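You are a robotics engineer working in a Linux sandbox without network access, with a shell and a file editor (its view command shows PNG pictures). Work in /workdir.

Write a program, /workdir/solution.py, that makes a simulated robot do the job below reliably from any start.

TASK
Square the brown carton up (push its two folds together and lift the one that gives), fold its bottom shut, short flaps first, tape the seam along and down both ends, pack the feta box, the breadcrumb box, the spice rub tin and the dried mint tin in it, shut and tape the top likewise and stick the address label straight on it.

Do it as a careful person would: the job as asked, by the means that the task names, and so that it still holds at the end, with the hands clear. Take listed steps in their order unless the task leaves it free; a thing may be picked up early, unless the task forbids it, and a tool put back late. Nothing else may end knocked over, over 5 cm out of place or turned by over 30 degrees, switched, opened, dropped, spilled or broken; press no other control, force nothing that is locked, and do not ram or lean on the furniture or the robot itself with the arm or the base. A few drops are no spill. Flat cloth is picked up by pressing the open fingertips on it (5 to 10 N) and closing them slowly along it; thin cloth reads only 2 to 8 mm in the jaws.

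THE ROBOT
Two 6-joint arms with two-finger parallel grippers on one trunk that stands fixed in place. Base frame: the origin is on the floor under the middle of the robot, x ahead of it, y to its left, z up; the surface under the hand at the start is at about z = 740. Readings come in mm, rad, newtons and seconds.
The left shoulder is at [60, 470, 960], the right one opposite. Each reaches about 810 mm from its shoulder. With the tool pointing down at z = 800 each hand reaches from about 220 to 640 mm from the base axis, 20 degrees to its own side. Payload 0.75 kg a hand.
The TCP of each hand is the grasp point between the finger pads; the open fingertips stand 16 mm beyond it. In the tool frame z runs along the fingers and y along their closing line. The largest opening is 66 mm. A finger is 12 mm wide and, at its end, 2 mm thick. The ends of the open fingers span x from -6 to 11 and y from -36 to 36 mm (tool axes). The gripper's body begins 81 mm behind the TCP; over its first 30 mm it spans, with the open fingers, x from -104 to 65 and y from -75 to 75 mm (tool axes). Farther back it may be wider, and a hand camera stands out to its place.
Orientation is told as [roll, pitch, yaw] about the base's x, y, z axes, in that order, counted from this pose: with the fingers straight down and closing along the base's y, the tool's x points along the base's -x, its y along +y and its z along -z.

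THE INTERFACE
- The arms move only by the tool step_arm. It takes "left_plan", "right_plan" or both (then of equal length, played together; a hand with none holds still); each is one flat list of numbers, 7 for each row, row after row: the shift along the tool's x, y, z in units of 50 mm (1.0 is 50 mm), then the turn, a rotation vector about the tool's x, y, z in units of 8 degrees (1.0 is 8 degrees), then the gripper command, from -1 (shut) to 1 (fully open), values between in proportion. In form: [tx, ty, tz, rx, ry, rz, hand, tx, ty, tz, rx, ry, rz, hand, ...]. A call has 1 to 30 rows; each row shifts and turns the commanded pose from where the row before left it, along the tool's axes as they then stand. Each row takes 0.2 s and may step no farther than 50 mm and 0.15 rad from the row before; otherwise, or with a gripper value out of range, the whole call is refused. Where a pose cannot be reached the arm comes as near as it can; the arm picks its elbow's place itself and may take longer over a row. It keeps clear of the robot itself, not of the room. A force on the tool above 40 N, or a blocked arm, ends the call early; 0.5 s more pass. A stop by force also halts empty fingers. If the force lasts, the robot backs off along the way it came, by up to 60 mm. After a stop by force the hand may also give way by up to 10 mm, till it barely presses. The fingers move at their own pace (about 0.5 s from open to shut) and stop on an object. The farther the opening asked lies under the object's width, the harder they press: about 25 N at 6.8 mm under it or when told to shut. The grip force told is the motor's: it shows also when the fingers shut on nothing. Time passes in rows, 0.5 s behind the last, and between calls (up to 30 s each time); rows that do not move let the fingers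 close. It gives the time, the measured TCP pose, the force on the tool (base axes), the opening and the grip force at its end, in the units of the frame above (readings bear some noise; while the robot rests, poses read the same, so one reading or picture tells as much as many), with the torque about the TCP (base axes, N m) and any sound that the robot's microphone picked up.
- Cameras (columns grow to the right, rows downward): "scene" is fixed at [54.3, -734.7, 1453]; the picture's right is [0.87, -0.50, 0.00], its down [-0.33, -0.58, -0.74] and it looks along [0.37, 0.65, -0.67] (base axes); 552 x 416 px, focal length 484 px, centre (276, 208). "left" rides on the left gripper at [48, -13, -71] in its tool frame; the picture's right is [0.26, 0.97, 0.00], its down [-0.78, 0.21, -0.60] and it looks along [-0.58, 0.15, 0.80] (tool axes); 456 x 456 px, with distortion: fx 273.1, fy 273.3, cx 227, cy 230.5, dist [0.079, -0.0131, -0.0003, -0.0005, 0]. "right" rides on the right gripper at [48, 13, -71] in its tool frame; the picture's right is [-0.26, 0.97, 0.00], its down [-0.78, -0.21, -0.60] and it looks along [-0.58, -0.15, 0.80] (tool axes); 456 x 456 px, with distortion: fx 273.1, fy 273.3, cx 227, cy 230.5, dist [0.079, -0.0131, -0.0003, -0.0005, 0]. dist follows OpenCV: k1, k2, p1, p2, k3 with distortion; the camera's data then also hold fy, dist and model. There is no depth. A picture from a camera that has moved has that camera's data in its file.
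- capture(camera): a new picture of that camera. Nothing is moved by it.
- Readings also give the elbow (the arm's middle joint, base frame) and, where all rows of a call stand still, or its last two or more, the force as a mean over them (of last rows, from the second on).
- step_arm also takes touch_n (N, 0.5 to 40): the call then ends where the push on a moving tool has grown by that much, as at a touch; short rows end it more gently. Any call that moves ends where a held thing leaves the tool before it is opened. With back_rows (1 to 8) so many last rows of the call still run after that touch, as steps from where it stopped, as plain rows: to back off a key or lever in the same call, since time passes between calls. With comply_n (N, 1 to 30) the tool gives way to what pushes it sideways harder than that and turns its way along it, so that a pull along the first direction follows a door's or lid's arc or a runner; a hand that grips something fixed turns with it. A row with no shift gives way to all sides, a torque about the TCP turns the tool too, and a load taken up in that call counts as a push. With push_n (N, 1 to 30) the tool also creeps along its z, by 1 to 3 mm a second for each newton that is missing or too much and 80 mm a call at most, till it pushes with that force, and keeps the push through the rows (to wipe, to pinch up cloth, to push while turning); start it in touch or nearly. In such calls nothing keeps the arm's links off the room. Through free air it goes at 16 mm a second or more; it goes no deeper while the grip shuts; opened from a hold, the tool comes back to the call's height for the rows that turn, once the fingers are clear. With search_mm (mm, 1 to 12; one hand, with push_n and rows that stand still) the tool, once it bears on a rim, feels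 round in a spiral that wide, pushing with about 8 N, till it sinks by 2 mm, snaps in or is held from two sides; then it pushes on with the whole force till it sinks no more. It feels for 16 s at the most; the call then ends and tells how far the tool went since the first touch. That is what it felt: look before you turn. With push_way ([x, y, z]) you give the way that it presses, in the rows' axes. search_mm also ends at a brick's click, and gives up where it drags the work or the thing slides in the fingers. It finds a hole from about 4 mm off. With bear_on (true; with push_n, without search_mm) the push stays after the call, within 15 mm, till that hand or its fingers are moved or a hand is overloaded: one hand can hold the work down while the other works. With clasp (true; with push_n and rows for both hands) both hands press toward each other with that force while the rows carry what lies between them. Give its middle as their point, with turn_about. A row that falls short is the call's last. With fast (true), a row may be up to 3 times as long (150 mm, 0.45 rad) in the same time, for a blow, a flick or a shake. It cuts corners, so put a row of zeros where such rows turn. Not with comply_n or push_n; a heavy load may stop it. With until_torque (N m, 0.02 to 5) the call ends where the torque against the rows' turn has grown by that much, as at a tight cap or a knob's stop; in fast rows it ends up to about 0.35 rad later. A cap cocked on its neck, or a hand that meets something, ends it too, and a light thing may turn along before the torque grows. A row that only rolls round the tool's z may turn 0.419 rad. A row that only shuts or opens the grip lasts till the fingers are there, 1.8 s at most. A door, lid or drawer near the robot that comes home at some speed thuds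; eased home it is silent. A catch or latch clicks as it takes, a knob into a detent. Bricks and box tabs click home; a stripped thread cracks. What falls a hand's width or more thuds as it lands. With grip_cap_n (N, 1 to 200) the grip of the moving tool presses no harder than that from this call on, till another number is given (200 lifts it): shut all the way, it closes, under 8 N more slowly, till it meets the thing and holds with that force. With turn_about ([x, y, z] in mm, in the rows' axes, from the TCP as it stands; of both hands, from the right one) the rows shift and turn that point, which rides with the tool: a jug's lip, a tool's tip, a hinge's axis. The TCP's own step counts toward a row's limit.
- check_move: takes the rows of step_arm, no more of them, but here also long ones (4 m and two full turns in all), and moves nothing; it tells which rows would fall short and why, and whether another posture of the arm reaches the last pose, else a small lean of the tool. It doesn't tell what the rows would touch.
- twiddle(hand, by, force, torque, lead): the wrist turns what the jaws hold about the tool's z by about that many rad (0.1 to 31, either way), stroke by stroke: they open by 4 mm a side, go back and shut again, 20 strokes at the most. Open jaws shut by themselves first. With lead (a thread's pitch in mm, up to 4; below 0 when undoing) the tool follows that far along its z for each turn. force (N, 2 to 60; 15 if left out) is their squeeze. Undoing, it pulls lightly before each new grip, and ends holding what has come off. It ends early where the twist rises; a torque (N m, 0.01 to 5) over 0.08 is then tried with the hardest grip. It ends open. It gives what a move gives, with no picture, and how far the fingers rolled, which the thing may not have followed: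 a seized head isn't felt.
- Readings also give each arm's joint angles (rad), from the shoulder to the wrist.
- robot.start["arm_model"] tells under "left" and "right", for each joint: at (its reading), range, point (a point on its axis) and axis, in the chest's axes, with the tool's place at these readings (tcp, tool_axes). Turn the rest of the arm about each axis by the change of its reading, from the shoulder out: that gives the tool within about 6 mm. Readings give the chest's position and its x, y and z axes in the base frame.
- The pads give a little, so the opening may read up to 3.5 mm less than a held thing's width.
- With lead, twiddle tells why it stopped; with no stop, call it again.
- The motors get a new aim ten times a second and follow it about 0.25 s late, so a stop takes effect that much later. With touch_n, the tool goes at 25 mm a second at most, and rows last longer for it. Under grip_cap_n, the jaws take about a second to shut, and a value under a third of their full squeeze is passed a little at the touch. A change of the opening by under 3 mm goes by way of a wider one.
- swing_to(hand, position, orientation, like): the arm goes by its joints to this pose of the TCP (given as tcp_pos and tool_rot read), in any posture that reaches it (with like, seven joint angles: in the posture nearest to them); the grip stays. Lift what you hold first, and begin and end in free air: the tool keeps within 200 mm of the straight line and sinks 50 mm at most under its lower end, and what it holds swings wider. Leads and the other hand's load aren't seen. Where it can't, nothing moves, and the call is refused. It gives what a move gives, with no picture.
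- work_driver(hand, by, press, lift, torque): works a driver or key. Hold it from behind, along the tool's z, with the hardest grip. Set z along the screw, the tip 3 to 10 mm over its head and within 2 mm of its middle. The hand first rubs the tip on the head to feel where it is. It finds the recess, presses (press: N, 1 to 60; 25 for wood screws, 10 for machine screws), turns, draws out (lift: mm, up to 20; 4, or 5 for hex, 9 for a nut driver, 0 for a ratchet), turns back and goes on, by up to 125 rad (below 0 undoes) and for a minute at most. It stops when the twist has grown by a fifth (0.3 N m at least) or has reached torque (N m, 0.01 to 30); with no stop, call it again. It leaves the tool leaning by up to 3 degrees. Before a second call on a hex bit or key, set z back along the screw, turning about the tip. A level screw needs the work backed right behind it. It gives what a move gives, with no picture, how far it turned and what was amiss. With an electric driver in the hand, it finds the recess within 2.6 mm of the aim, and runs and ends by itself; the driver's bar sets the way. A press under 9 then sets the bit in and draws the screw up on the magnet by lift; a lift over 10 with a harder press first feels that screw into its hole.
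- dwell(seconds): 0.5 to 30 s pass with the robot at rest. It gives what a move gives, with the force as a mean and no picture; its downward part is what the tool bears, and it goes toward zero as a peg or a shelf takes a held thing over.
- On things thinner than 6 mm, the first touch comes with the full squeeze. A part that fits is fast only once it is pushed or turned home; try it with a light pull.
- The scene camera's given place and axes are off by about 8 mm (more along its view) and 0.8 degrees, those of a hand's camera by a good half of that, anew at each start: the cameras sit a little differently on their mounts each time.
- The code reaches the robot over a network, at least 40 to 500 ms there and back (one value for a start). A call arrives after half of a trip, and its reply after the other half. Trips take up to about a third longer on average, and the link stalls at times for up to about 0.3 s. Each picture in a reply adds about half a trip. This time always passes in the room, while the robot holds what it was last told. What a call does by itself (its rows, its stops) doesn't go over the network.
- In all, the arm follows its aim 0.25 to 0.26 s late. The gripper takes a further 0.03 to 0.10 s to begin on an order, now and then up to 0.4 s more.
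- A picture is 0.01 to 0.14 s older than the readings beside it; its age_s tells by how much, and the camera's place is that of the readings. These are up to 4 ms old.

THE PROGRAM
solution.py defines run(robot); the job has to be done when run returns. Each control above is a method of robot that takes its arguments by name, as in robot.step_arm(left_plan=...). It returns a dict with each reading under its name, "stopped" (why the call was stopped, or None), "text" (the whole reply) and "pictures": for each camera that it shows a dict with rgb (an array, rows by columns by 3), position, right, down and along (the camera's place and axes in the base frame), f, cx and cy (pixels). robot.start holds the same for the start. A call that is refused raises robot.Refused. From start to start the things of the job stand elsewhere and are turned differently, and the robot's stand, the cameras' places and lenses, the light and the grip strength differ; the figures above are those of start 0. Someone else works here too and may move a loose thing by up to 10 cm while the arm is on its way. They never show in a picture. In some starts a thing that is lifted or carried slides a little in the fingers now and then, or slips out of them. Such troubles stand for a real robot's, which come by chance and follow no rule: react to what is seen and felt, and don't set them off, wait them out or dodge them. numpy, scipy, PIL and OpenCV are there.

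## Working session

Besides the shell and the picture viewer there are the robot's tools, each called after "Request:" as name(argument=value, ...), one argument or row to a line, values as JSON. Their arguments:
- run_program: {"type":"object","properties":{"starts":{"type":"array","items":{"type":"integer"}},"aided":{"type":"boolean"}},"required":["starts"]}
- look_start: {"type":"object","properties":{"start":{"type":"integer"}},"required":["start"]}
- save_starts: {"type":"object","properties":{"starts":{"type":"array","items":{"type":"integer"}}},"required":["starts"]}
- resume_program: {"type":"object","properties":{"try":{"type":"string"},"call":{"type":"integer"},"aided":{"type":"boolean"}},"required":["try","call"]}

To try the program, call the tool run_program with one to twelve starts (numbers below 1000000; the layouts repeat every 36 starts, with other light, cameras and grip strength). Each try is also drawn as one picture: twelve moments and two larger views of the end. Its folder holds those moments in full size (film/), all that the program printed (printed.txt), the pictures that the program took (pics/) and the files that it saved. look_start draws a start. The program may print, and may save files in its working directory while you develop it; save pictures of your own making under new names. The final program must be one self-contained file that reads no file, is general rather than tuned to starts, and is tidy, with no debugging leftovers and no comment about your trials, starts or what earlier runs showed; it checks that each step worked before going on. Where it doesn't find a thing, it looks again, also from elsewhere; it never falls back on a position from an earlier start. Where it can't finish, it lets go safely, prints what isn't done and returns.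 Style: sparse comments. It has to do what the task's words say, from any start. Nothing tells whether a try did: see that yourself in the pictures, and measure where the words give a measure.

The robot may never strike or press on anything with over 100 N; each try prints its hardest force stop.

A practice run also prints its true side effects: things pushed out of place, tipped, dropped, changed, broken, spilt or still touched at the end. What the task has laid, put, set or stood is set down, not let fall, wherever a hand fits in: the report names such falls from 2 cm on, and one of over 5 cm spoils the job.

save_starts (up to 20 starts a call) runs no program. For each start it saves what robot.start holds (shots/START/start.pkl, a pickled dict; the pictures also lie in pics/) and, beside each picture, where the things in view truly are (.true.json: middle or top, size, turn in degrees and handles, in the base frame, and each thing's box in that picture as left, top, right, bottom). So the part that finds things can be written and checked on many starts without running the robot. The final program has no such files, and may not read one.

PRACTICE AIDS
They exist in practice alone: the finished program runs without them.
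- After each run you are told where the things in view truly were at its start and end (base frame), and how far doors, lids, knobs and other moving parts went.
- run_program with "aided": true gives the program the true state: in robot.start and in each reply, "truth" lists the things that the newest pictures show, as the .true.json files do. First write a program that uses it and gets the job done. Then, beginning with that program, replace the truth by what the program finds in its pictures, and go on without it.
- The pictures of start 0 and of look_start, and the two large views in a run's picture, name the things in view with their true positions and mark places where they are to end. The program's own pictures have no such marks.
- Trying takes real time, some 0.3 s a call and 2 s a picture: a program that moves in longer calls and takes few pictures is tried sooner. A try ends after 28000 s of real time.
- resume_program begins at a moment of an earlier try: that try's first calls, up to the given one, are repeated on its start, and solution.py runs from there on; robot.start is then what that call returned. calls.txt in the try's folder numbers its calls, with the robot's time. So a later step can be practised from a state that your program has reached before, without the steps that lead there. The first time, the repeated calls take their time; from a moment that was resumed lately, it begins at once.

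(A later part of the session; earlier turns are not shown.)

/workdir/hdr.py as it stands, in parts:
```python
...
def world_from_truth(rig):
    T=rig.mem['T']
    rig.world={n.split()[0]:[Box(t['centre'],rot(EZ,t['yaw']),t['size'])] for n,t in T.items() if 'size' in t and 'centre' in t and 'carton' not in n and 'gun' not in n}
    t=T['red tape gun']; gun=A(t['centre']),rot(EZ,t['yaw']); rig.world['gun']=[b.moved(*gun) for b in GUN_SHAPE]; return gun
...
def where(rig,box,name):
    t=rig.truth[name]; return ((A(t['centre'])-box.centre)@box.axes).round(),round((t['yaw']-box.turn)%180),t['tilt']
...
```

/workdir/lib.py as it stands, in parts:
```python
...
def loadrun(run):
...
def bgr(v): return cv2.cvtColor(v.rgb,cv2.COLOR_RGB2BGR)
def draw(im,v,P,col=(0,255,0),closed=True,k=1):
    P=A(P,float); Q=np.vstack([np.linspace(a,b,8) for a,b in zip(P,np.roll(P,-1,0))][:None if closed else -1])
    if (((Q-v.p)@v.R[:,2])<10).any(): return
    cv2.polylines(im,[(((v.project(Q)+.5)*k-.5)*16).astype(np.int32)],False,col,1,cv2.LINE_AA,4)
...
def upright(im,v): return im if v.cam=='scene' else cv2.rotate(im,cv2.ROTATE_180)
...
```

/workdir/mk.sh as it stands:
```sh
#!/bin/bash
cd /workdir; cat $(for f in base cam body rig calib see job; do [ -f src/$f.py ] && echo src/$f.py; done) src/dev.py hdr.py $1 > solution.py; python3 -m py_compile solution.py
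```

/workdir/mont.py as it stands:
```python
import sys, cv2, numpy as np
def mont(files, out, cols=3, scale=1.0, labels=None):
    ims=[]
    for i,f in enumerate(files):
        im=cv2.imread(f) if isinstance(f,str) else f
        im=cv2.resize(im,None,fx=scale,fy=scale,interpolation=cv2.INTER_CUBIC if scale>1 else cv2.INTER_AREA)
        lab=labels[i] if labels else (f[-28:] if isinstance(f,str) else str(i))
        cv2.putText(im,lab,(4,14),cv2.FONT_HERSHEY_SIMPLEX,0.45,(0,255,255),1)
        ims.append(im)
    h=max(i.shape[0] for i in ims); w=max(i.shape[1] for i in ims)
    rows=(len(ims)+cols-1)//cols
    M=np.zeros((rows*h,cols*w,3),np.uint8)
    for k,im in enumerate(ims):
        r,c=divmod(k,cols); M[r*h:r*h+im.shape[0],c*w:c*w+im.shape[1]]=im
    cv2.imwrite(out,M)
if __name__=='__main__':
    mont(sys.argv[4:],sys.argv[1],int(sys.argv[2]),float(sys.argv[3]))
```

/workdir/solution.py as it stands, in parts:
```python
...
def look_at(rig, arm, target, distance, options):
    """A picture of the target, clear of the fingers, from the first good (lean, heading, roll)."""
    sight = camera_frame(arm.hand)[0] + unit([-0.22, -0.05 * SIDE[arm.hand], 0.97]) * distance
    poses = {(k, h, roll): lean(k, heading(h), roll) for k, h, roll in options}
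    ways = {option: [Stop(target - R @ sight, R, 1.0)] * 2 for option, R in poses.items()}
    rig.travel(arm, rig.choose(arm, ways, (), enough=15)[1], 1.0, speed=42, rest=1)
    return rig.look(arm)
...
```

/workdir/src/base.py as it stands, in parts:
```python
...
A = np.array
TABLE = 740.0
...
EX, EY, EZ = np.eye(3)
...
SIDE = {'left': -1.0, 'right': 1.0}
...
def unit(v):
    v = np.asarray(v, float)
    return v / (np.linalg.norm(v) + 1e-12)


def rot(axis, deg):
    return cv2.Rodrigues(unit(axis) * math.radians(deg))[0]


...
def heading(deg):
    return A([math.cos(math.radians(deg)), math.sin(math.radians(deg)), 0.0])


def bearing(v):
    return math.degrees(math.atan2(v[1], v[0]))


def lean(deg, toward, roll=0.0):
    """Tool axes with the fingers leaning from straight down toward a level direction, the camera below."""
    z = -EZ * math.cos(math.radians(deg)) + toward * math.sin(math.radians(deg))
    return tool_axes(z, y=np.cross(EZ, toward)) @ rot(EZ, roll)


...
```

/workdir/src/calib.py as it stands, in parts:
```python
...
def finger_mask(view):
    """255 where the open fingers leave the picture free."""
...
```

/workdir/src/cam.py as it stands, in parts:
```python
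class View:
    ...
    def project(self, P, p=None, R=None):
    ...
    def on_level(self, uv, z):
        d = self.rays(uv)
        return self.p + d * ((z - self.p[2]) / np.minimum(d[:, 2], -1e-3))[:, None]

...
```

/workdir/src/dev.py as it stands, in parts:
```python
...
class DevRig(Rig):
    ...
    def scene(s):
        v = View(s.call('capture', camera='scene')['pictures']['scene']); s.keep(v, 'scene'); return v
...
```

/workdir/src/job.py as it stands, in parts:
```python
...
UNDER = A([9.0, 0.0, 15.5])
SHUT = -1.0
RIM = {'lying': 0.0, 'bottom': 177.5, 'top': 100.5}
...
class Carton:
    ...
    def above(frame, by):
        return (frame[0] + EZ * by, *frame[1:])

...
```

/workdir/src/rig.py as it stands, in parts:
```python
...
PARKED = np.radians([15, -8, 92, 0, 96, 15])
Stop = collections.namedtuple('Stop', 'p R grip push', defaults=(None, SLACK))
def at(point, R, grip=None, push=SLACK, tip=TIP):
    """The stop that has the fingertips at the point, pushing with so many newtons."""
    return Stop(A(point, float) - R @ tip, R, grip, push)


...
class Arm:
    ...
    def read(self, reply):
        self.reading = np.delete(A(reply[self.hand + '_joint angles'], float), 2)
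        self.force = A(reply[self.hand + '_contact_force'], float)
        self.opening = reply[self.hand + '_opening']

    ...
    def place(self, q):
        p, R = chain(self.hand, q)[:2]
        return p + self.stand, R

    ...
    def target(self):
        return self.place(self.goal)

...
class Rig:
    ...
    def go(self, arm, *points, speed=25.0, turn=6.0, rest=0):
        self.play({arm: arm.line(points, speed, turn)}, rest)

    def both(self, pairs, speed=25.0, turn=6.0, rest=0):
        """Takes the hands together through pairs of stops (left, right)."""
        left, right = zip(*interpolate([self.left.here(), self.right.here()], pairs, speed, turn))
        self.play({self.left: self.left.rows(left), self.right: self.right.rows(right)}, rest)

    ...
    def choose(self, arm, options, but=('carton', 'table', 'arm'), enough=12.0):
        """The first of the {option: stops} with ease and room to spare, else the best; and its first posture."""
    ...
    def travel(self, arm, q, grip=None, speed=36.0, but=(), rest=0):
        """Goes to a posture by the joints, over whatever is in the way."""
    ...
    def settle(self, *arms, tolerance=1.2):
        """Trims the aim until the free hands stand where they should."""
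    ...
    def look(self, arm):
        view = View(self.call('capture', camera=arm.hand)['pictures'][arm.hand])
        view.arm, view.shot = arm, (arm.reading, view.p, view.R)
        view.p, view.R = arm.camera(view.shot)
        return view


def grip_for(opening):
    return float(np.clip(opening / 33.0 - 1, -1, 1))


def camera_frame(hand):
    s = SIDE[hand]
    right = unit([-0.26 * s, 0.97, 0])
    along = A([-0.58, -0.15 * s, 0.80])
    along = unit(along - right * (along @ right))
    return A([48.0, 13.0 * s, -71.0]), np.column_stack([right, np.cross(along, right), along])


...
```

```bash
cd /workdir; cat > src/see.py <<'E'
def look_at(rig, arm, target, distance, options):
    """A picture of the target, clear of the fingers, from the first good (lean, heading, roll)."""
    sight = camera_frame(arm.hand)[0] + unit([-0.33, -0.08 * SIDE[arm.hand], 0.94]) * distance
    poses = {(k, h, roll): lean(k, heading(h), roll) for k, h, roll in options}
    ways = {option: [Stop(target - R @ sight, R, 1.0)] * 2 for option, R in poses.items()}
    rig.travel(arm, rig.choose(arm, ways, (), enough=15)[1], 1.0, speed=42, rest=1)
    return rig.look(arm)


def placed_at(points, poses):
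    """The points, turned and shifted by each of the poses (x, y, degrees)."""
    poses = np.asarray(poses, float)
    poses = poses.reshape(poses.shape[:-1] + (1,) * (points.ndim - 1) + (3,))
    c, s = np.cos(np.radians(poses[..., 2])), np.sin(np.radians(poses[..., 2]))
    x, y, z = np.moveaxis(points, -1, 0)
    return np.stack(np.broadcast_arrays(poses[..., 0] + c * x - s * y, poses[..., 1] + s * x + c * y, z), -1)


def pose_grid(pose, reach, step):
    lines = [c + np.arange(-(r // s), r // s + 1) * s for c, r, s in zip(pose, reach, step)]
    return np.stack(np.meshgrid(*lines), -1).reshape(-1, 3)


def climb(score, pose, step, rounds):
    """The best pose nearby and its score, by ever smaller steps."""
    step = A(step, float)
    for _ in range(rounds):
        for _ in range(12):
            poses = np.vstack([pose, pose_grid(pose, step, step + (step == 0))])
            scores = score(poses)
            pose = poses[scores.argmax()]
            if scores.argmax() == 0:
                break
        step /= 2
    return pose, scores.max()


@functools.lru_cache(16)
def edge_maps(view, spread):
    """How much more than its surroundings each pixel looks like an edge, for eight directions."""
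    light = np.log(cv2.GaussianBlur(view.rgb.astype(np.float32), (0, 0), 0.9) + 12)
    gx, gy = cv2.Sobel(light, -1, 1, 0) / 8, cv2.Sobel(light, -1, 0, 1) / 8
    steps = [np.linalg.norm(gy * math.cos(a) - gx * math.sin(a), axis=2) for a in np.arange(8) * math.pi / 8]
    free = cv2.erode(finger_mask(view), np.ones((9 + spread,) * 2), borderValue=0) > 0
    maps = []
    for across, along in zip(steps, steps[4:] + steps[:4]):
        edge = np.maximum(across - 0.7 * along, 0)
        edge = cv2.dilate(edge / (edge + 0.035), np.ones((spread, spread)))
        maps.append((edge - cv2.blur(edge, (25 + 2 * spread,) * 2)) * free)
    return A(maps)


def edge_score(views, lines, poses, spread=1, gap=9.0):
    """How well the lines (pairs of points) lie on edges in the pictures, for each pose."""
    pieces = [np.linspace(a, b, 2 + int(np.linalg.norm(b - a) / gap)) for a, b in lines]
    first = np.concatenate([np.arange(len(p)) < len(p) - 1 for p in pieces]).nonzero()[0]
    P, total, seen = placed_at(np.vstack(pieces), poses), 0.0, 0.0
    for view in views:
        uv = view.project(P)
        (du, dv), (u, v) = np.moveaxis(uv[:, first + 1] - uv[:, first], -1, 0), np.moveaxis(uv[:, first + 1] + uv[:, first], -1, 0) / 2
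        way = np.round(np.arctan2(dv, du) * 8 / math.pi) % 8
        found = map_coordinates(edge_maps(view, spread), [way, v, u], order=int(spread == 1))
        total, seen = total + found.sum(1), seen + (found != 0).sum(1)
    return total / np.maximum(seen, len(first) * (0.4 + 0.3 * len(views)))


def fit_edges(views, lines, guess, reach):
    """The pose within reach of the guess at which the lines fit best, and its score."""
    size = max(4, round(reach[0] / 16))
    poses = pose_grid(guess, reach, (size, size, size / 2))
    coarse = np.concatenate([edge_score(views, lines, part, size | 1, 22) for part in np.array_split(poses, 1 + len(poses) // 3000)])
    fits = []
    for _ in range(6):
        best = poses[coarse.argmax()]
        coarse[(np.abs(poses - best) <= (2 * size, 2 * size, size)).all(1)] = -1
        best = climb(lambda p: edge_score(views, lines, p, 3), best, (3, 3, 1.5), 1)[0]
        fits.append(climb(lambda p: edge_score(views, lines, p), best, (1.5, 1.5, 0.8), 3))
    return max(fits, key=lambda fit: fit[1])


def mirrored(*lines):
    """The lines with their mirror images in x and y."""
    return np.unique([np.sort(A(line, float) * (i, j, 1), 0) for line in lines for i in (-1, 1) for j in (-1, 1)], axis=0)


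FLAT_LINES = np.vstack([mirrored([(-192, 130.5, 747), (192, 130.5, 747)], [(196, -48, 747), (196, 48, 747)], [(193, 54, 747), (193, 128, 747)]),
                        [[(x, 55 * k, 749), (x, 124 * k, 749)] for x in (-37, -32) for k in (-1, 1)]])
TUBE_LINES = mirrored([(-113, 130.5, 907), (113, 130.5, 907)], [(118, -48, 906), (118, 48, 906)], [(114, 54, 907), (114, 128, 907)])


def carton_lines(side, state):
    """The edges of the standing carton that show from above."""
    z = TABLE + RIM[side]
    lines = [[(118, 83, z - 90), (118, 83, z - 4)]]
    if state == 'shut':
        lines += [[(-114, 83, z + 7), (114, 83, z + 7)], [(117, -80, z + 6), (117, 80, z + 6)]]
    else:
        lines += [[(117, -76, z + 80), (117, 76, z + 80)], [(117, 77, z + 6), (117, 77, z + 78)]]
    if state == 'open':
        lines += [[(-112, 82, z + 84), (112, 82, z + 84)], [(113, 82, z + 10), (113, 82, z + 82)]]
    if state == 'spread':
        lines += [[(-112, 81, z + 4), (112, 81, z + 4)]]
    return mirrored(*lines)
E
cat > chk_edges.py <<'E'
from lib import *
import time
def tb(T):
    T={n[13:]:t for n,t in T.items() if 'brown carton' in n}
    for a,b in (('left','right'),('front','back')):
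        for w in ('bottom','top'):
            if f'{a} {w} flap' in T and f'{b} {w} flap' in T:
                p,q=A(T[f'{a} {w} flap']['pivot']),A(T[f'{b} {w} flap']['pivot']); return A([*(p+q)[:2]/2,(bearing(q-p)-(a=='front')*90+135)%180-135])
def show(vs,lines,pose):
    out=[]
    for v in vs:
        im=bgr(v)
        for l in placed_at(lines,pose): draw(im,v,l,closed=False)
        out.append(upright(im,v))
    return out
if __name__=='__main__':
    log,V,arms=loadrun('057'); N={v.n:v for v in V}; ims=[]
    for ns,side,state in (((178,180),'bottom','shut'),((193,195),'top','open'),((208,210),'top','spread'),((377,379),'top','spread')):
        vs=[N[n] for n in ns]; T={}; [T.update(v.truth) for v in vs]; t=tb(T); L=carton_lines(side,state)
        for sub in (vs[:1],vs[1:],vs):
            t0=time.time(); p,s=fit_edges(sub,L,t+A([17,-13,4]),(40,40,10)); print(ns,state,len(sub),(p-t).round(1),round(s,2),round(time.time()-t0,1))
        ims+=show(vs,L,p)
    for run in ('005','006','007','008_start22','008_start25'):
        log,V,arms=loadrun(run); vs=[v for v in V if v.cam!='scene']; T={}; [T.update(v.truth) for v in V[:14]]; t=T['brown carton']; t=A([*(A(t['centre'])+heading(t['yaw'])*79)[:2],t['yaw']])
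        t0=time.time(); p,s=fit_edges(vs[:13],FLAT_LINES,A([445,-250,-60]),(130,190,90)); print(run,len(vs),(p-t).round(1),round(s,2),round(time.time()-t0,1))
    ims+=show([vs[k] for k in (4,7,11,12)],FLAT_LINES,p)
    mont(ims,'v/a.png',4,.8)
E
python3 chk_edges.py
```

```text
(178, 180) shut 1 [-4.1  3.   0.3] 0.29 0.2
(178, 180) shut 1 [ 0.6 -1.   0.2] 0.26 0.2
(178, 180) shut 2 [-3.8  3.   0.6] 0.25 0.1
(193, 195) open 1 [-1.6  0.5 -0.1] 0.41 0.3
(193, 195) open 1 [-3.5  4.4 -0.2] 0.35 0.2
(193, 195) open 2 [-0.4  2.  -0.5] 0.34 0.2
(208, 210) spread 1 [0.4 0.9 0.1] 0.45 0.2
(208, 210) spread 1 [ 0.2  2.4 -0.1] 0.35 0.2
(208, 210) spread 2 [0.4 1.5 0. ] 0.38 0.1
(377, 379) spread 1 [ 0.2  1.2 -0.2] 0.46 0.2
(377, 379) spread 1 [ 0.6  2.6 -0.4] 0.35 0.2
(377, 379) spread 2 [ 0.5  1.6 -0.4] 0.38 0.1
005 13 [2.7 0.4 1.3] 0.24 13.9
006 19 [-0.8  0.8  0.1] 0.33 14.3
007 3 [2.2 5.8 1. ] 0.24 2.4
008_start22 19 [8.2 0.9 0.6] 0.33 15.4
008_start25 19 [ 5.1 -0.4  0. ] 0.3 13.7
```

View /workdir/v/a.png

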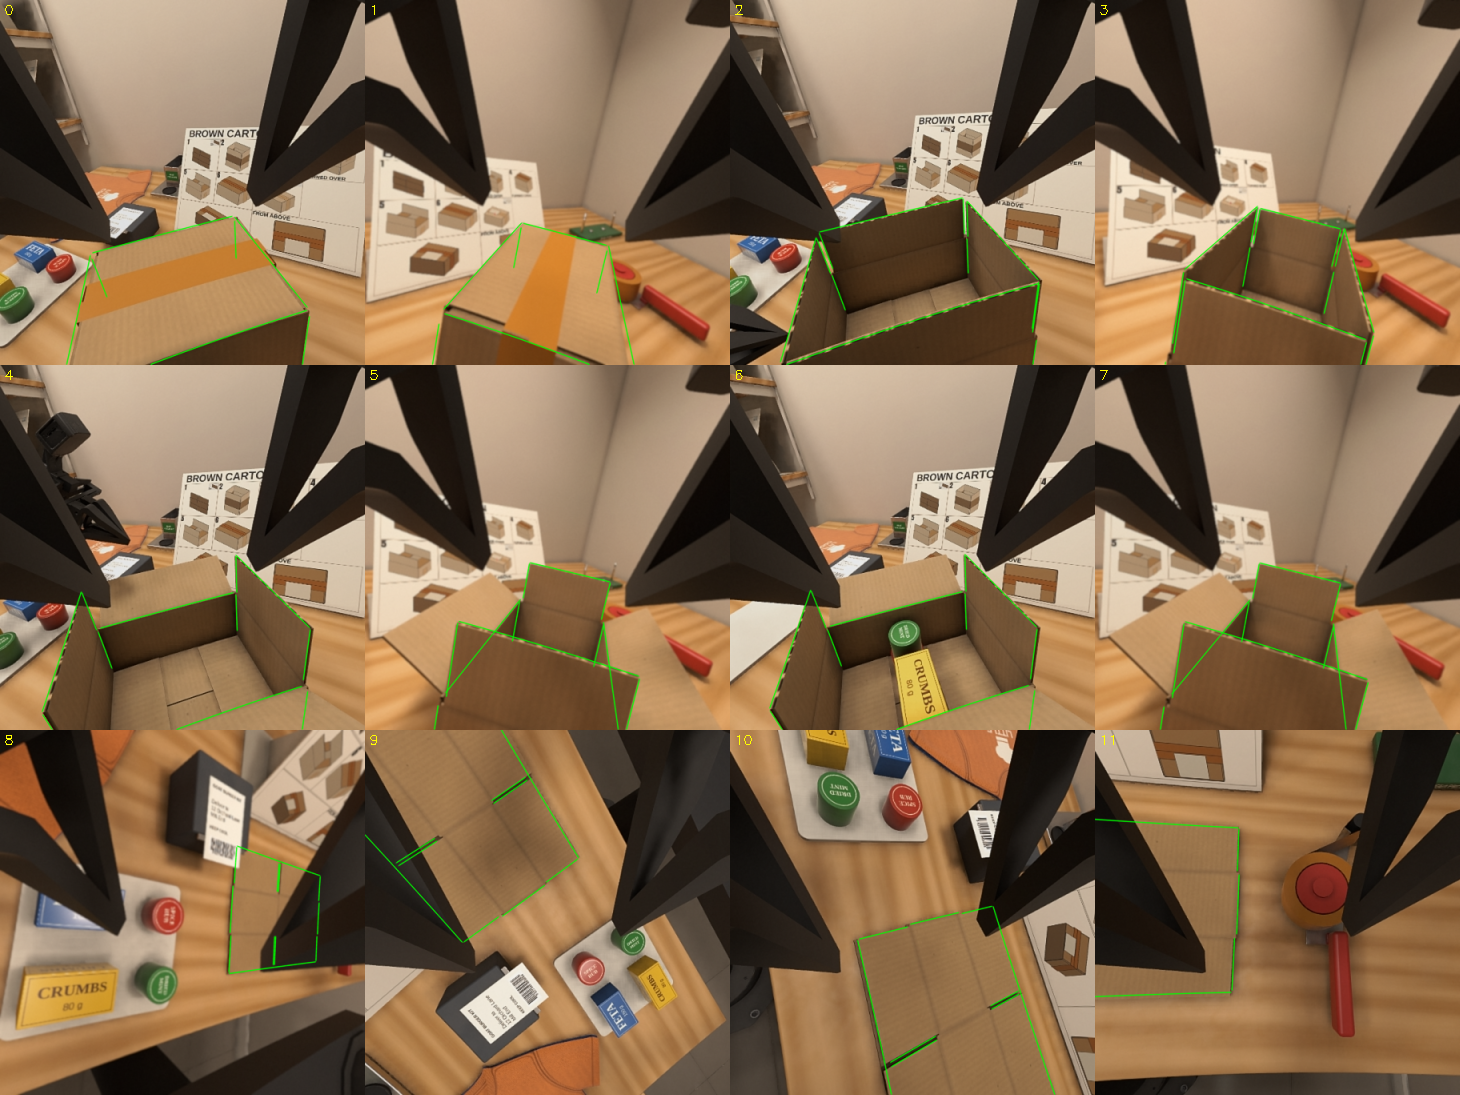

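```bash
cd /workdir; cat >> src/see.py <<'E'


@functools.lru_cache(64)
def tint(view, colour):
    """1 where the picture has the colour, -1 where it hasn't, 0 behind the fingers or in glare."""
    rgb = cv2.blur(view.rgb, (3, 3))
    hue, sat, val = cv2.split(cv2.cvtColor(rgb, cv2.COLOR_RGB2HSV).astype(int))
    chroma = np.ptp(rgb, axis=2)
    wood = np.median(np.r_[hue[(hue > 12) & (hue < 20) & (sat > 70) & (val > 100)], [16] * 3000])
    mask = {'blue': (hue > 98) & (hue < 125) & (chroma > 18) & (sat > 45),
            'yellow': (hue > wood + 2) & (hue < 33) & (chroma > 55) & (sat > 90),
            'red': ((hue < 8) | (hue > 170)) & (chroma > 35) & (sat > 70),
            'green': (hue > 33) & (hue < 88) & (chroma > 14),
            'white': (val > 150) & (sat < 72)}[colour].astype(np.uint8)
    mask = cv2.morphologyEx(cv2.morphologyEx(mask, cv2.MORPH_OPEN, np.ones((3, 3))), cv2.MORPH_CLOSE, np.ones((7, 7)))
    known = (cv2.erode(finger_mask(view), np.ones((5, 5))) > 0) & ((val < 240) | (sat > 90))
    return np.where(mask > 0, 1.0, -1.0 * known)


def patches(views, colour, level, near, reach):
    """Places on the level where patches of the colour lie, the largest first."""
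    found = []
    for view in views:
        _, _, stats, middles = cv2.connectedComponentsWithStats((tint(view, colour) > 0).astype(np.uint8))
        for pixels, middle in zip(stats[1:, 4], middles[1:]):
            P = view.on_level(middle, level)[0]
            area = pixels * (np.linalg.norm(P - view.p) / view.f[0]) ** 2
            if 500 < area < 16000 and (np.abs(P[:2] - near[:2]) < reach).all():
                found.append((-area, *P[:2]))
    places = []
    for _, x, y in sorted(found):
        if all(math.hypot(x - a, y - b) > 22 for a, b in places):
            places.append((x, y))
    return places[:8]


def covered(view, sums, solid, poses):
    """The sum over the solid's outline of the map whose running row sums are given."""
    uv = view.project(placed_at(solid, poses))
    ring = uv[:, cv2.convexHull(uv[0].astype(np.float32), returnPoints=False)[:, 0]]
    step = np.roll(ring, -1, 1) - ring
    u, v = np.moveaxis(ring[:, :, None] + step[:, :, None] * np.arange(0.05, 1, 0.1)[:, None], -1, 0)
    return (map_coordinates(sums, [v + 1, u + 0.5], order=1, mode='nearest').mean(2) * step[..., 1]).sum(1)


def prism(x, y, z, round_off=False):
    """Points round a block or an upright cylinder, and round a wider one."""
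    a = np.radians(np.arange(0, 360, 20))
    ring = np.column_stack([np.cos(a), np.sin(a)]) if round_off else A([(1, 1), (1, -1), (-1, -1), (-1, 1)])
    middle, half = np.mean([x, y], 1), np.ptp([x, y], axis=1) / 2
    return [A([(*p, level) for p in middle + ring * (half + more) for level in z]) for more in (0, 9)]


def fit_colour(views, colour, prisms, guesses, turn=12.0):
    """The pose at which the prisms best cover the colour and nothing else; and how well, up to 1."""
    maps = {view: [np.pad(m, 1).cumsum(1) for m in (tint(view, colour), np.abs(tint(view, colour)))] for view in views}
    best = None, 0.0
    for guess in map(A, guesses):
        areas = {}
        for view in views:
            outlines = [placed_at(outer, guess) for _, outer in prisms]
            if ((np.vstack(outlines) - view.p) @ view.R[:, 2]).min() > 25:
                area = sum(cv2.contourArea(cv2.convexHull(view.project(P).astype(np.float32))) for P in outlines)
                if sum(covered(view, maps[view][1], outer, [guess])[0] for _, outer in prisms) > 0.45 * area:
                    areas[view] = area

        def score(poses):
            return sum((2 * covered(view, maps[view][0], inner, poses) - covered(view, maps[view][0], outer, poses)) / area
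                       for view, area in areas.items() for inner, outer in prisms) / len(areas)

        if areas:
            best = max(best, climb(score, guess, (8, 8, turn), 5), key=lambda fit: fit[1])
    return best


GOODS = [('feta box', 'blue', (85, 52, 36)), ('breadcrumb box', 'yellow', (90, 50, 40)),
         ('spice rub tin', 'red', (54, 54, 38)), ('dried mint tin', 'green', (50, 50, 42))]
GUN_RED = [prism((-153, -23), (-27.5, -5.5), (754, 785)), prism((1.5, 69.5), (-24, 44), (797, 798), True)]
LABEL_LEVEL = 815.0


def find_item(views, colour, size, floor, near, reach):
    (a, b, height), is_round = size, size[0] == size[1]
    shape = [prism((-a / 2, a / 2), (-b / 2, b / 2), (floor, floor + height), is_round)]
    guesses = [(x, y, turn) for x, y in patches(views, colour, floor + 0.7 * height, near, reach) for turn in (0, 60, 120)[:1 if is_round else 3]]
    return fit_colour(views, colour, shape, guesses, 0 if is_round else 12)


def find_gun(views, near, reach):
    guesses = [(*(place - rot(EZ, turn)[:2, :2] @ (35.5, 10)), turn) for place in patches(views, 'red', 797, near, reach) for turn in range(-180, 180, 20)]
    return fit_colour(views, 'red', GUN_RED, guesses, 6)


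def find_label(views, near, reach, level=LABEL_LEVEL):
    guesses = [(x, y, turn) for x, y in patches(views, 'white', level, near, reach) for turn in (-55, 5, 65)]
    return fit_colour(views, 'white', [prism((-57, 57), (-38, 38), (level,))], guesses)
E
cat > chk_col.py <<'E'
from lib import *
import time
def err(p,t,off=0,m=180): return np.r_[p[:2]-t['centre'][:2],(p[2]-t['yaw']-off+m/2)%m-m/2].round(1) if p is not None else None
if __name__=='__main__':
  for run in ('006','008_start22','008_start25'):
    log,V,arms=loadrun(run); vs=[v for v in V if v.cam!='scene'][:13]; T={}; [T.update(v.truth) for v in V[:14]]; t0=time.time()
    for name,c,size in GOODS:
        p,s=find_item(vs,c,size,748,A([390,150]),(200,330)); print(run,c,err(p,T[name]),round(s,2),round(time.time()-t0,1))
    p,s=find_label(vs,A([590,80]),(130,220)); print('label',err(p,T['address label'],90),round(s,2),round(time.time()-t0,1))
    p,s=find_gun(vs,A([450,-560]),(250,200)); print('gun',err(p,T['red tape gun'],0,360) if 'red tape gun' in T else p,round(s,2),round(time.time()-t0,1))
  log,V,arms=loadrun('057')
  for v in V:
    if v.cam=='scene': continue
    for name,c,size in GOODS:
        t=v.truth.get(name)
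        if t and np.linalg.norm(v.arm.place(v.shot[0]+v.arm.offset)[0][:2]-t['centre'][:2])<45:
            p,s=find_item([v],c,size,t['centre'][2]-size[2]/2,A(t['centre']),(130,130)); print(v.n,v.cam,c,err(p,t),round(s,2))
    if v.n in(127,131,435,437): p,s=find_gun([v],A([450,-560]),(150,150)); print(v.n,'gun',err(p,v.truth['red tape gun'],0,360),round(s,2))
E
python3 chk_col.py
```

```text
006 blue [-2.   1.8  2.2] 0.71 1.0
006 yellow [-1.3  1.9 -0.8] 0.86 1.5
006 red [-2.5  1.3  9. ] 0.75 1.8
006 green [-1.5  1.7  9. ] 0.83 2.1
label [-3.5  1.4  0.8] 0.92 2.9
gun [-4.1 -0.9  0. ] 0.91 3.7
008_start22 blue [ 2.1 -1.2 -0.2] 0.6 0.6
008_start22 yellow [2.4 0.4 0.5] 0.79 1.9
008_start22 red [ 1.1  2.2 86. ] 0.78 2.2
008_start22 green [ 1.9  2.5 86. ] 0.77 2.5
label [2.1 3.4 0.8] 0.89 3.3
gun [5.8 4.6 0.2] 0.82 4.1
008_start25 blue [ 5.3 -0.9 -1. ] 0.72 0.7
008_start25 yellow [ 4.8  1.2 -0.2] 0.7 1.4
008_start25 red [4.2 1.9 2. ] 0.84 1.7
008_start25 green [3.9 1.9 2. ] 0.74 2.0
label [ 3.1 -0.1 -0.2] 0.85 2.8
gun [-1.3  2.   1.2] 0.77 4.1
127 gun [ 0.6 -3.4 -1.1] 0.92
131 gun [ 1.7 -2.1  0.4] 0.64
213 left blue [ 4.7  3.4 -1.8] 0.65
215 left blue [ 5.   2.4 -2.5] 0.78
231 right blue [ 1.2  3.  -6.2] 0.64
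233 right blue [ 9.9 13.9  0.5] 0.56
252 right blue [  9.7  14.2 -29.5] 0.52
255 left yellow [ 4.2  3.  -7. ] 0.72
257 left yellow [ 5.1  1.9 -0.2] 0.84
273 right yellow [2.5 1.8 0. ] 0.88
275 right yellow [3.6 3.4 0.8] 0.9
291 right yellow [0.4 0.4 0.8] 0.75
294 left red [4.  1.4 2. ] 0.87
296 left red [4.9 1.1 2. ] 0.83
314 right red [  3.4   3.4 -60. ] 0.76
316 right red [  3.4   3.9 -60. ] 0.7
333 right red [  4.    2.6 -35. ] 0.83
336 left green [4.5 1.8 2. ] 0.89
338 left green [5.1 1.2 2. ] 0.85
356 right green [  4.8   4.5 -60. ] 0.76
358 right green [  3.9   3.1 -60. ] 0.7
375 right red None 0.0
375 right green [  3.6   1.8 -40. ] 0.8
435 gun [ 0.  -4.3 -2.1] 0.9
437 gun [ 1.  -1.1  0.5] 0.63
```

```bash
cd /workdir; python3 - <<'E'
s=open('src/see.py').read()
s=s.replace("""    known = (cv2.erode""","""    for patch in cv2.findContours(mask, cv2.RETR_EXTERNAL, cv2.CHAIN_APPROX_SIMPLE)[0]:
        hull = cv2.convexHull(patch)
        if cv2.contourArea(patch) > 0.7 * cv2.contourArea(hull):
            cv2.fillConvexPoly(mask, hull, 1)
    known = (cv2.erode""").replace("(chroma > 18) & (sat > 45)","(chroma > 16) & ((sat > 45) | (val > 130))")
open('src/see.py','w').write(s)
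E
python3 chk_col.py | grep -v 'red\|green'; python3 - <<'E'
from lib import *
log,V,arms=loadrun('057'); N={v.n:v for v in V}; ims=[]
for n,c in((231,'blue'),(233,'blue'),(252,'blue'),(255,'yellow'),(131,'red')):
    ims+=[bgr(N[n]),cv2.cvtColor(((tint(N[n],c)+1)*127).astype(np.uint8),cv2.COLOR_GRAY2BGR)]
mont(ims,'v/a.png',6,.5)
E
```

```text
006 blue [-2.   1.6  1.5] 0.81 0.6
006 yellow [-1.2  2.  -0.8] 0.89 1.0
label [-2.9  1.1  0. ] 0.82 2.5
gun [-3.7 -0.4  0.4] 0.92 3.3
008_start22 blue [ 1.  -0.5 -1.8] 0.74 0.6
008_start22 yellow [2.9 1.4 1.2] 0.87 2.0
label [ 2.9 -2.5  3.8] 0.72 3.5
gun [5.8 4.1 0.2] 0.85 4.3
008_start25 blue [ 4.8 -0.9 -1. ] 0.78 0.7
008_start25 yellow [ 4.6  1.7 -1. ] 0.76 1.4
label [ 2.9  0.6 -0.2] 0.81 2.9
gun [-1.4  2.5  1.1] 0.83 4.2
127 gun [ 0.6 -3.4 -1.1] 0.93
131 gun [-9.8 -2.6 -0.4] 0.64
213 left blue [ 4.6  3.2 -1.8] 0.89
215 left blue [4.9 3.7 1.2] 0.85
231 right blue [ 3.8  4.8 -2.5] 0.67
233 right blue [ 4.9  3.6 -3.2] 0.65
252 right blue [ 17.1  16.2 -62.5] 0.47
255 left yellow [5.2 4.3 0.5] 0.97
257 left yellow [ 5.1  2.  -0.2] 0.85
273 right yellow [1.9 0.3 0.8] 0.92
275 right yellow [3.9 2.9 0. ] 0.91
291 right yellow [0.1 0.8 0.8] 0.91
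435 gun [ 1.  -3.7 -1.8] 0.91
437 gun [ 1.  -1.1  0.5] 0.64
```

View /workdir/v/a.png

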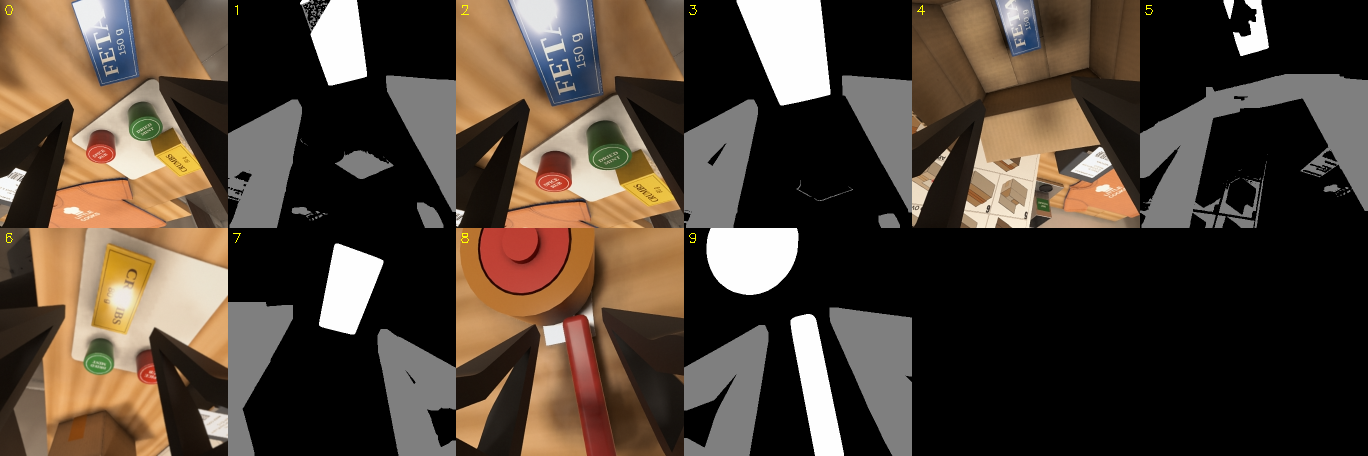

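```bash
cd /workdir; sed -i 's/        if cv2.contourArea(patch) > 0.7 \* cv2.contourArea(hull):/        if colour != '"'white'"' and cv2.contourArea(patch) > 0.6 * cv2.contourArea(hull):/' src/see.py; python3 - <<'E'
from lib import *
from scipy.optimize import minimize
log,V,arms=loadrun('057'); N={v.n:v for v in V}
sets=[([N[127],N[131]],A([443,-573,0.])),([N[435],N[437]],A([445,-569,0.]))]
for run in ('006','008_start22','008_start25'):
    log,V,arms=loadrun(run); vs=[v for v in V if v.cam!='scene'][:13]; p,s=find_gun(vs,A([450,-560]),(250,200)); sets.append(([vs[12]],p))
M={v:np.pad(tint(v,'red'),1).cumsum(1) for vs,_ in sets for v in vs}
def shape(g): return [prism((g[0],g[1]),(-16.5-g[2],-16.5+g[2]),(769-g[3],769+g[3]))[0],prism((35.5-g[4],35.5+g[4]),(g[6]-g[4],g[6]+g[4]),(g[5]-1,g[5]),True)[0]]
def tot(g,P): return sum(covered(v,M[v],s,[p])[0]*(np.linalg.norm(v.p-[*p[:2],780])/273)**2 for (vs,_),p in zip(sets,P) for v in vs for s in shape(g))
x0=np.r_[-153,-23,11,16,35,798,10,np.ravel([p for _,p in sets])]
r=minimize(lambda x:-tot(x[:7],x[7:].reshape(-1,3)),x0,method='Powell',options=dict(xtol=.02,ftol=1e-6)); print(r.x[:7],r.x[7:].reshape(-1,3),x0[7:].reshape(-1,3),r.fun,-tot(x0[:7],x0[7:].reshape(-1,3)))
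E
```

```text
[-152.83  -23.98   10.18   18.53   37.51  795.46    9.83] [[ 442.53 -571.93   -0.02]
 [ 445.12 -568.29    0.48]
 [ 419.48 -512.48   14.44]
 [ 472.2  -583.23    1.73]
 [ 442.15 -569.55   -0.61]] [[ 443.   -573.      0.  ]
 [ 445.   -569.      0.  ]
 [ 415.33 -513.38   14.38]
 [ 468.81 -582.87    2.25]
 [ 440.65 -567.52    1.12]] -60176.74090683872 -55980.26655630113
```

```bash
cd /workdir; sed -i 's/^GUN_RED = .*/GUN_RED = [prism((-153, -24), (-26.7, -6.3), (751, 787)), prism((-2, 73), (-27.5, 47.5), (795, 796), True)]/' src/see.py
cat > exp27.py <<'E'
RESUME='/workdir/runs/008_start25/ck_cal.pkl'
def experiment(rig):
    L,Rr=rig.left,rig.right; world_from_truth(rig); rig.truth.update(rig.mem['T'])
    def flat():
        t=rig.truth['brown carton']; return A([*(A(t['centre'])+heading(t['yaw'])*79)[:2],t['yaw']])
    def tell(tag):
        rig.scene(); print(rig.n,tag,flat().round(1),'e',(L.pose[0]-L.target[0]).round(),(Rr.pose[0]-Rr.target[0]).round(),'F',L.force.round(),Rr.force.round())
    def press(pose,xy,k,h,roll,op,z=0,f=0,tip=UNDER,d=(0,0,0)):
        p=placed_at(A([*xy,750.+z]),pose); return at(p+d,lean(k,heading(h),roll),grip_for(op),-EZ*f,tip)
    rig.travel(L,PARKED)
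    for k,h,op in ((0,0,60),(25,0,60),(25,180,0)):
        P=flat(); ways={r:[press(P,(40,0),k,h,r,op,40),press(P,(40,0),k,h,r,op)] for r in (0,180)}
        r,q=rig.choose(Rr,ways); rig.travel(Rr,q,grip_for(op)); rig.settle(Rr,tolerance=2.)
        rig.go(Rr,press(P,(40,0),k,h,r,op,0,12),speed=10); tell(f'down {k} {h}')
        for d in ((-35,0,0),(-35,25,0),(0,0,0)):
            rig.go(Rr,press(P,(40,0),k,h,r,op,0,12,d=d),speed=8); tell(d)
        rig.go(Rr,press(P,(40,0),k,h,r,op,40),speed=10)
    for k,roll in ((35,0),(52,0),(35,-90)):
        P=flat(); a,b=(-160,-70),(140,40)
        def pair(P,z=0,f=0): return press(P,a,k,-60,roll,0,z,f),press(P,b,0,0,0,0,z,f)
        for arm,i in ((L,0),(Rr,1)): rig.travel(arm,rig.choose(arm,{0:[pair(P,40)[i],pair(P)[i]]})[1],SHUT)
        rig.settle(L,Rr,tolerance=2.); rig.both([pair(P,0,11)],10); tell(f'both {k} {roll}')
        for d in ((-25,0,10),(0,0,0)):
            rig.both([pair(P+A(d)*t,0,11) for t in (.5,1)],8); tell(d)
        rig.both([pair(P,40)],10)
E
./mk.sh exp27.py && python3 dry.py 2>&1
```

```text
PICK experiment right 33 0
PICK experiment right 14 0
PICK experiment right 16 180
CHK 52 n=4 experiment r:table=5@3
CHK 54 n=5 experiment r:table=5@0
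CHK 56 n=4 experiment r:table=5@0
CHK 58 n=6 experiment r:table=5@0
PICK experiment left 17 0
PICK experiment right 32 0
CHK 63 n=4 experiment l:table=9@3
CHK 65 n=8 experiment l:table=9@0
CHK 67 n=8 experiment l:table=9@0
PICK experiment left -2 0
CHK 70 n=4 experiment l:sing=3@3
PICK experiment right 32 0
CHK 71 n=4 experiment l:table=9@3 l:sing=4@0
CHK 73 n=8 experiment l:table=9@0 l:sing=7@0
CHK 75 n=8 experiment l:table=9@0 l:sing=7@6
CHK 77 n=4 experiment l:sing=3@3
PICK experiment left 16 0
CHK 78 n=13 experiment l:sing=1@0
PICK experiment right 32 0
CHK 79 n=4 experiment l:table=8@3
CHK 81 n=8 experiment l:table=8@0
CHK 83 n=8 experiment l:table=8@0
dry ok 85 calls 69 s
```

Request:
resume_program(
  try="008_start25",
  call=29,
  aided=true,
)

```text
start 25: the program ran to its end; ended at 150 s after 65 calls; force stops 0; side effects: none; picture: runs/058_start25/film.png
truly, at the start (base frame, mm): brown carton middle [460.0, -163.0, 742.0], turned -90.0 degrees; feta box middle [443.0, 239.0, 766.0], turned -92.0 degrees; brown carton inside top [415.0, -163.0, 823.0], turned -90.0 degrees; breadcrumb box middle [347.0, 243.0, 768.0], turned -92.0 degrees; spice rub tin middle [439.0, 129.0, 767.0], turned 178.0 degrees; dried mint tin middle [343.0, 133.0, 769.0], turned 178.0 degrees; address label middle [581.0, 60.0, 815.0], turned -90.0 degrees; goods board middle [393.0, 193.0, 744.0], turned 178.0 degrees; brown carton left bottom flap middle [372.0, -128.0, 748.0], turned to 0.0 degrees (shut 90.0, open 0.0); brown carton front bottom flap middle [368.0, -163.0, 742.0], turned to 0.0 degrees (shut 90.0, open 0.0); brown carton left wall middle [459.0, -128.0, 748.0], turned to 2.0 degrees (shut 90.0, open 0.0); label feeder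 middle [607.0, 60.0, 777.0], turned -90.0 degrees; brown carton back bottom flap middle [369.0, -323.0, 751.0], turned to 0.0 degrees (shut 90.0, open 0.0); brown carton right bottom flap middle [373.0, -358.0, 745.0], turned to -0.0 degrees (shut 90.0, open 0.0); brown carton back wall middle [460.0, -323.0, 751.0], turned to 178.0 degrees (shut 90.0, open 0.0); brown carton left top flap middle [547.0, -127.0, 748.0], turned to 0.0 degrees (shut 90.0, open 0.0)
truly, at the end (base frame, mm): brown carton middle [454.0, -150.0, 742.0], turned -86.0 degrees; feta box middle [443.0, 239.0, 766.0], turned -92.0 degrees; brown carton inside top [410.0, -154.0, 823.0], turned -86.0 degrees; breadcrumb box middle [347.0, 243.0, 768.0], turned -92.0 degrees; spice rub tin middle [439.0, 129.0, 767.0], turned 178.0 degrees; dried mint tin middle [343.0, 133.0, 769.0], turned 178.0 degrees; address label middle [581.0, 60.0, 815.0], turned -90.0 degrees; brown carton right top flap middle [556.0, -338.0, 745.0], turned to 0.1 degrees (shut 90.0, open 0.0); brown carton right wall middle [469.0, -345.0, 745.0], turned to 2.0 degrees (shut 90.0, open 0.0); brown carton left bottom flap middle [365.0, -122.0, 748.0], turned to 0.4 degrees (shut 90.0, open 0.0); brown carton back wall middle [467.0, -310.0, 751.0], turned to 178.0 degrees (shut 90.0, open 0.0); brown carton back top flap middle [558.0, -303.0, 751.0], turned to 0.0 degrees (shut 90.0, open 0.0); brown carton left wall middle [452.0, -115.0, 748.0], turned to 2.0 degrees (shut 90.0, open 0.0); brown carton front bottom flap middle [363.0, -157.0, 742.0], turned to 0.0 degrees (shut 90.0, open 0.0); brown carton right bottom flap middle [382.0, -351.0, 745.0], turned to 0.0 degrees (shut 90.0, open 0.0); brown carton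 back bottom flap middle [376.0, -317.0, 751.0], turned to 0.0 degrees (shut 90.0, open 0.0)
truly, parts that move: brown carton left bottom flap turns from 90 (shut) to 0 (open) degrees: 0 at the start, 0 to 0.6 on the way, 0.4 at the end; brown carton front bottom flap turns from 90 (shut) to 0 (open) degrees: 0 at the start, -0.2 to 0.1 on the way, 0 at the end; brown carton left wall turns from 90 (shut) to 0 (open) degrees: 2 at the start, 2 to 2 on the way, 2 at the end; brown carton back bottom flap turns from 90 (shut) to 0 (open) degrees: 0 at the start, 0 to 0 on the way, 0 at the end; brown carton right bottom flap turns from 90 (shut) to 0 (open) degrees: -0 at the start, -0 to -0 on the way, 0 at the end; brown carton back wall turns from 90 (shut) to 0 (open) degrees: 178 at the start, 178 to 178 on the way, 178 at the end; brown carton left top flap turns from 90 (shut) to 0 (open) degrees: 0 at the start, 0 to 0 on the way, 0 at the end; brown carton right wall turns from 90 (shut) to 0 (open) degrees: 2 at the start, 2 to 2 on the way, 2 at the end
34 down 0 0 [ 461. -241.  -90.] e [-2.  1. -2.] [-3. -0.  4.] F [-3.  0.  0.] [-5. -3. 31.]
36 (-35, 0, 0) [ 437. -242.  -90.] e [-2.  1. -2.] [ 6. -0.  4.] F [-2.  1.  0.] [9. 2. 7.]
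38 (-35, 25, 0) [ 435. -226.  -90.] e [-2.  1. -2.] [ 6. -8.  4.] F [-1. -0. -0.] [ -5. -13.  23.]
40 (0, 0, 0) [ 458.4 -232.   -89. ] e [-2.  1. -2.] [-6. 10.  4.] F [-1.  0. -0.] [-16.   1.  24.]
47 down 25 0 [ 466.4 -238.   -89. ] e [-2.  1. -2.] [-2. -3.  3.] F [-1.  0. -1.] [-10.  -6.  27.]
49 (-35, 0, 0) [ 435. -236.  -90.] e [-2.  1. -3.] [ 3. -1.  4.] F [-2.  1. -0.] [10.  4.  5.]
51 (-35, 25, 0) [ 437. -221.  -90.] e [-2.  1. -3.] [  4. -11.   3.] F [-1.  1.  0.] [ -6. -14.  23.]
53 (0, 0, 0) [ 461.8 -225.   -88. ] e [-2.  1. -3.] [-4.  9.  4.] F [-1.  0.  0.] [-15.  -1.  23.]
57 down 25 180 [ 464.4 -234.   -89. ] e [-2.  1. -3.] [-1. -3.  8.] F [-2.  1. -1.] [-19.  -8.  28.]
59 (-35, 0, 0) [ 442. -233.  -90.] e [-2.  1. -3.] [10. -2.  9.] F [-1.  1. -1.] [13.  4.  9.]
61 (-35, 25, 0) [ 441. -221.  -90.] e [-2.  1. -3.] [  8. -14.   8.] F [-1.  1. -0.] [ -7. -14.  26.]
63 (0, 0, 0) [ 459.4 -220.   -89. ] e [-2.  1. -3.] [-7. 11.  8.] F [-0. -0.  1.] [-20.  -1.  26.]
69 both 35 0 [ 463.8 -227.   -88. ] e [-3.  7. -4.] [-3. -6.  5.] F [-10.  15.  19.] [-2. -1. 28.]
71 (-25, 0, 10) [ 446.1 -226.5  -79. ] e [ 6.  8. -2.] [ 3. -8.  3.] F [ 7. -4.  4.] [ 1. -4. 16.]
73 (0, 0, 0) [ 459.9 -230.7  -85. ] e [-14.  -2.  -3.] [ 1. -6.  5.] F [-13.  10.  17.] [ 6. -1.  9.]
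79 both 52 0 [ 460.1 -227.9  -87. ] e [-1.  1. -0.] [-3. -2.  2.] F [-3.  6. 16.] [-4. -1. 28.]
81 (-25, 0, 10) [ 461.5 -227.8  -86. ] e [-1.  0.  2.] [ -0. -11.   1.] F [ 5. -6.  6.] [-10.  -9.  23.]
83 (0, 0, 0) [ 460.5 -226.8  -86. ] e [-3.  2. -4.] [-1. -1.  5.] F [-4.  6. 15.] [ 2.  2. 14.]
89 both 35 -90 [ 461.5 -227.8  -86. ] e [-2.  3. -4.] [-2. -1.  3.] F [-8.  8. 18.] [-4. -0. 30.]
91 (-25, 0, 10) [ 446.8 -228.   -77. ] e [7. 5. 1.] [ 4. -2.  2.] F [ 8. -8.  4.] [ 0. -1. 16.]
93 (0, 0, 0) [ 458.6 -231.4  -83. ] e [-16.  -4.  -4.] [ 1. -1.  4.] F [-9.  2. 16.] [ 4.  1. 10.]
```

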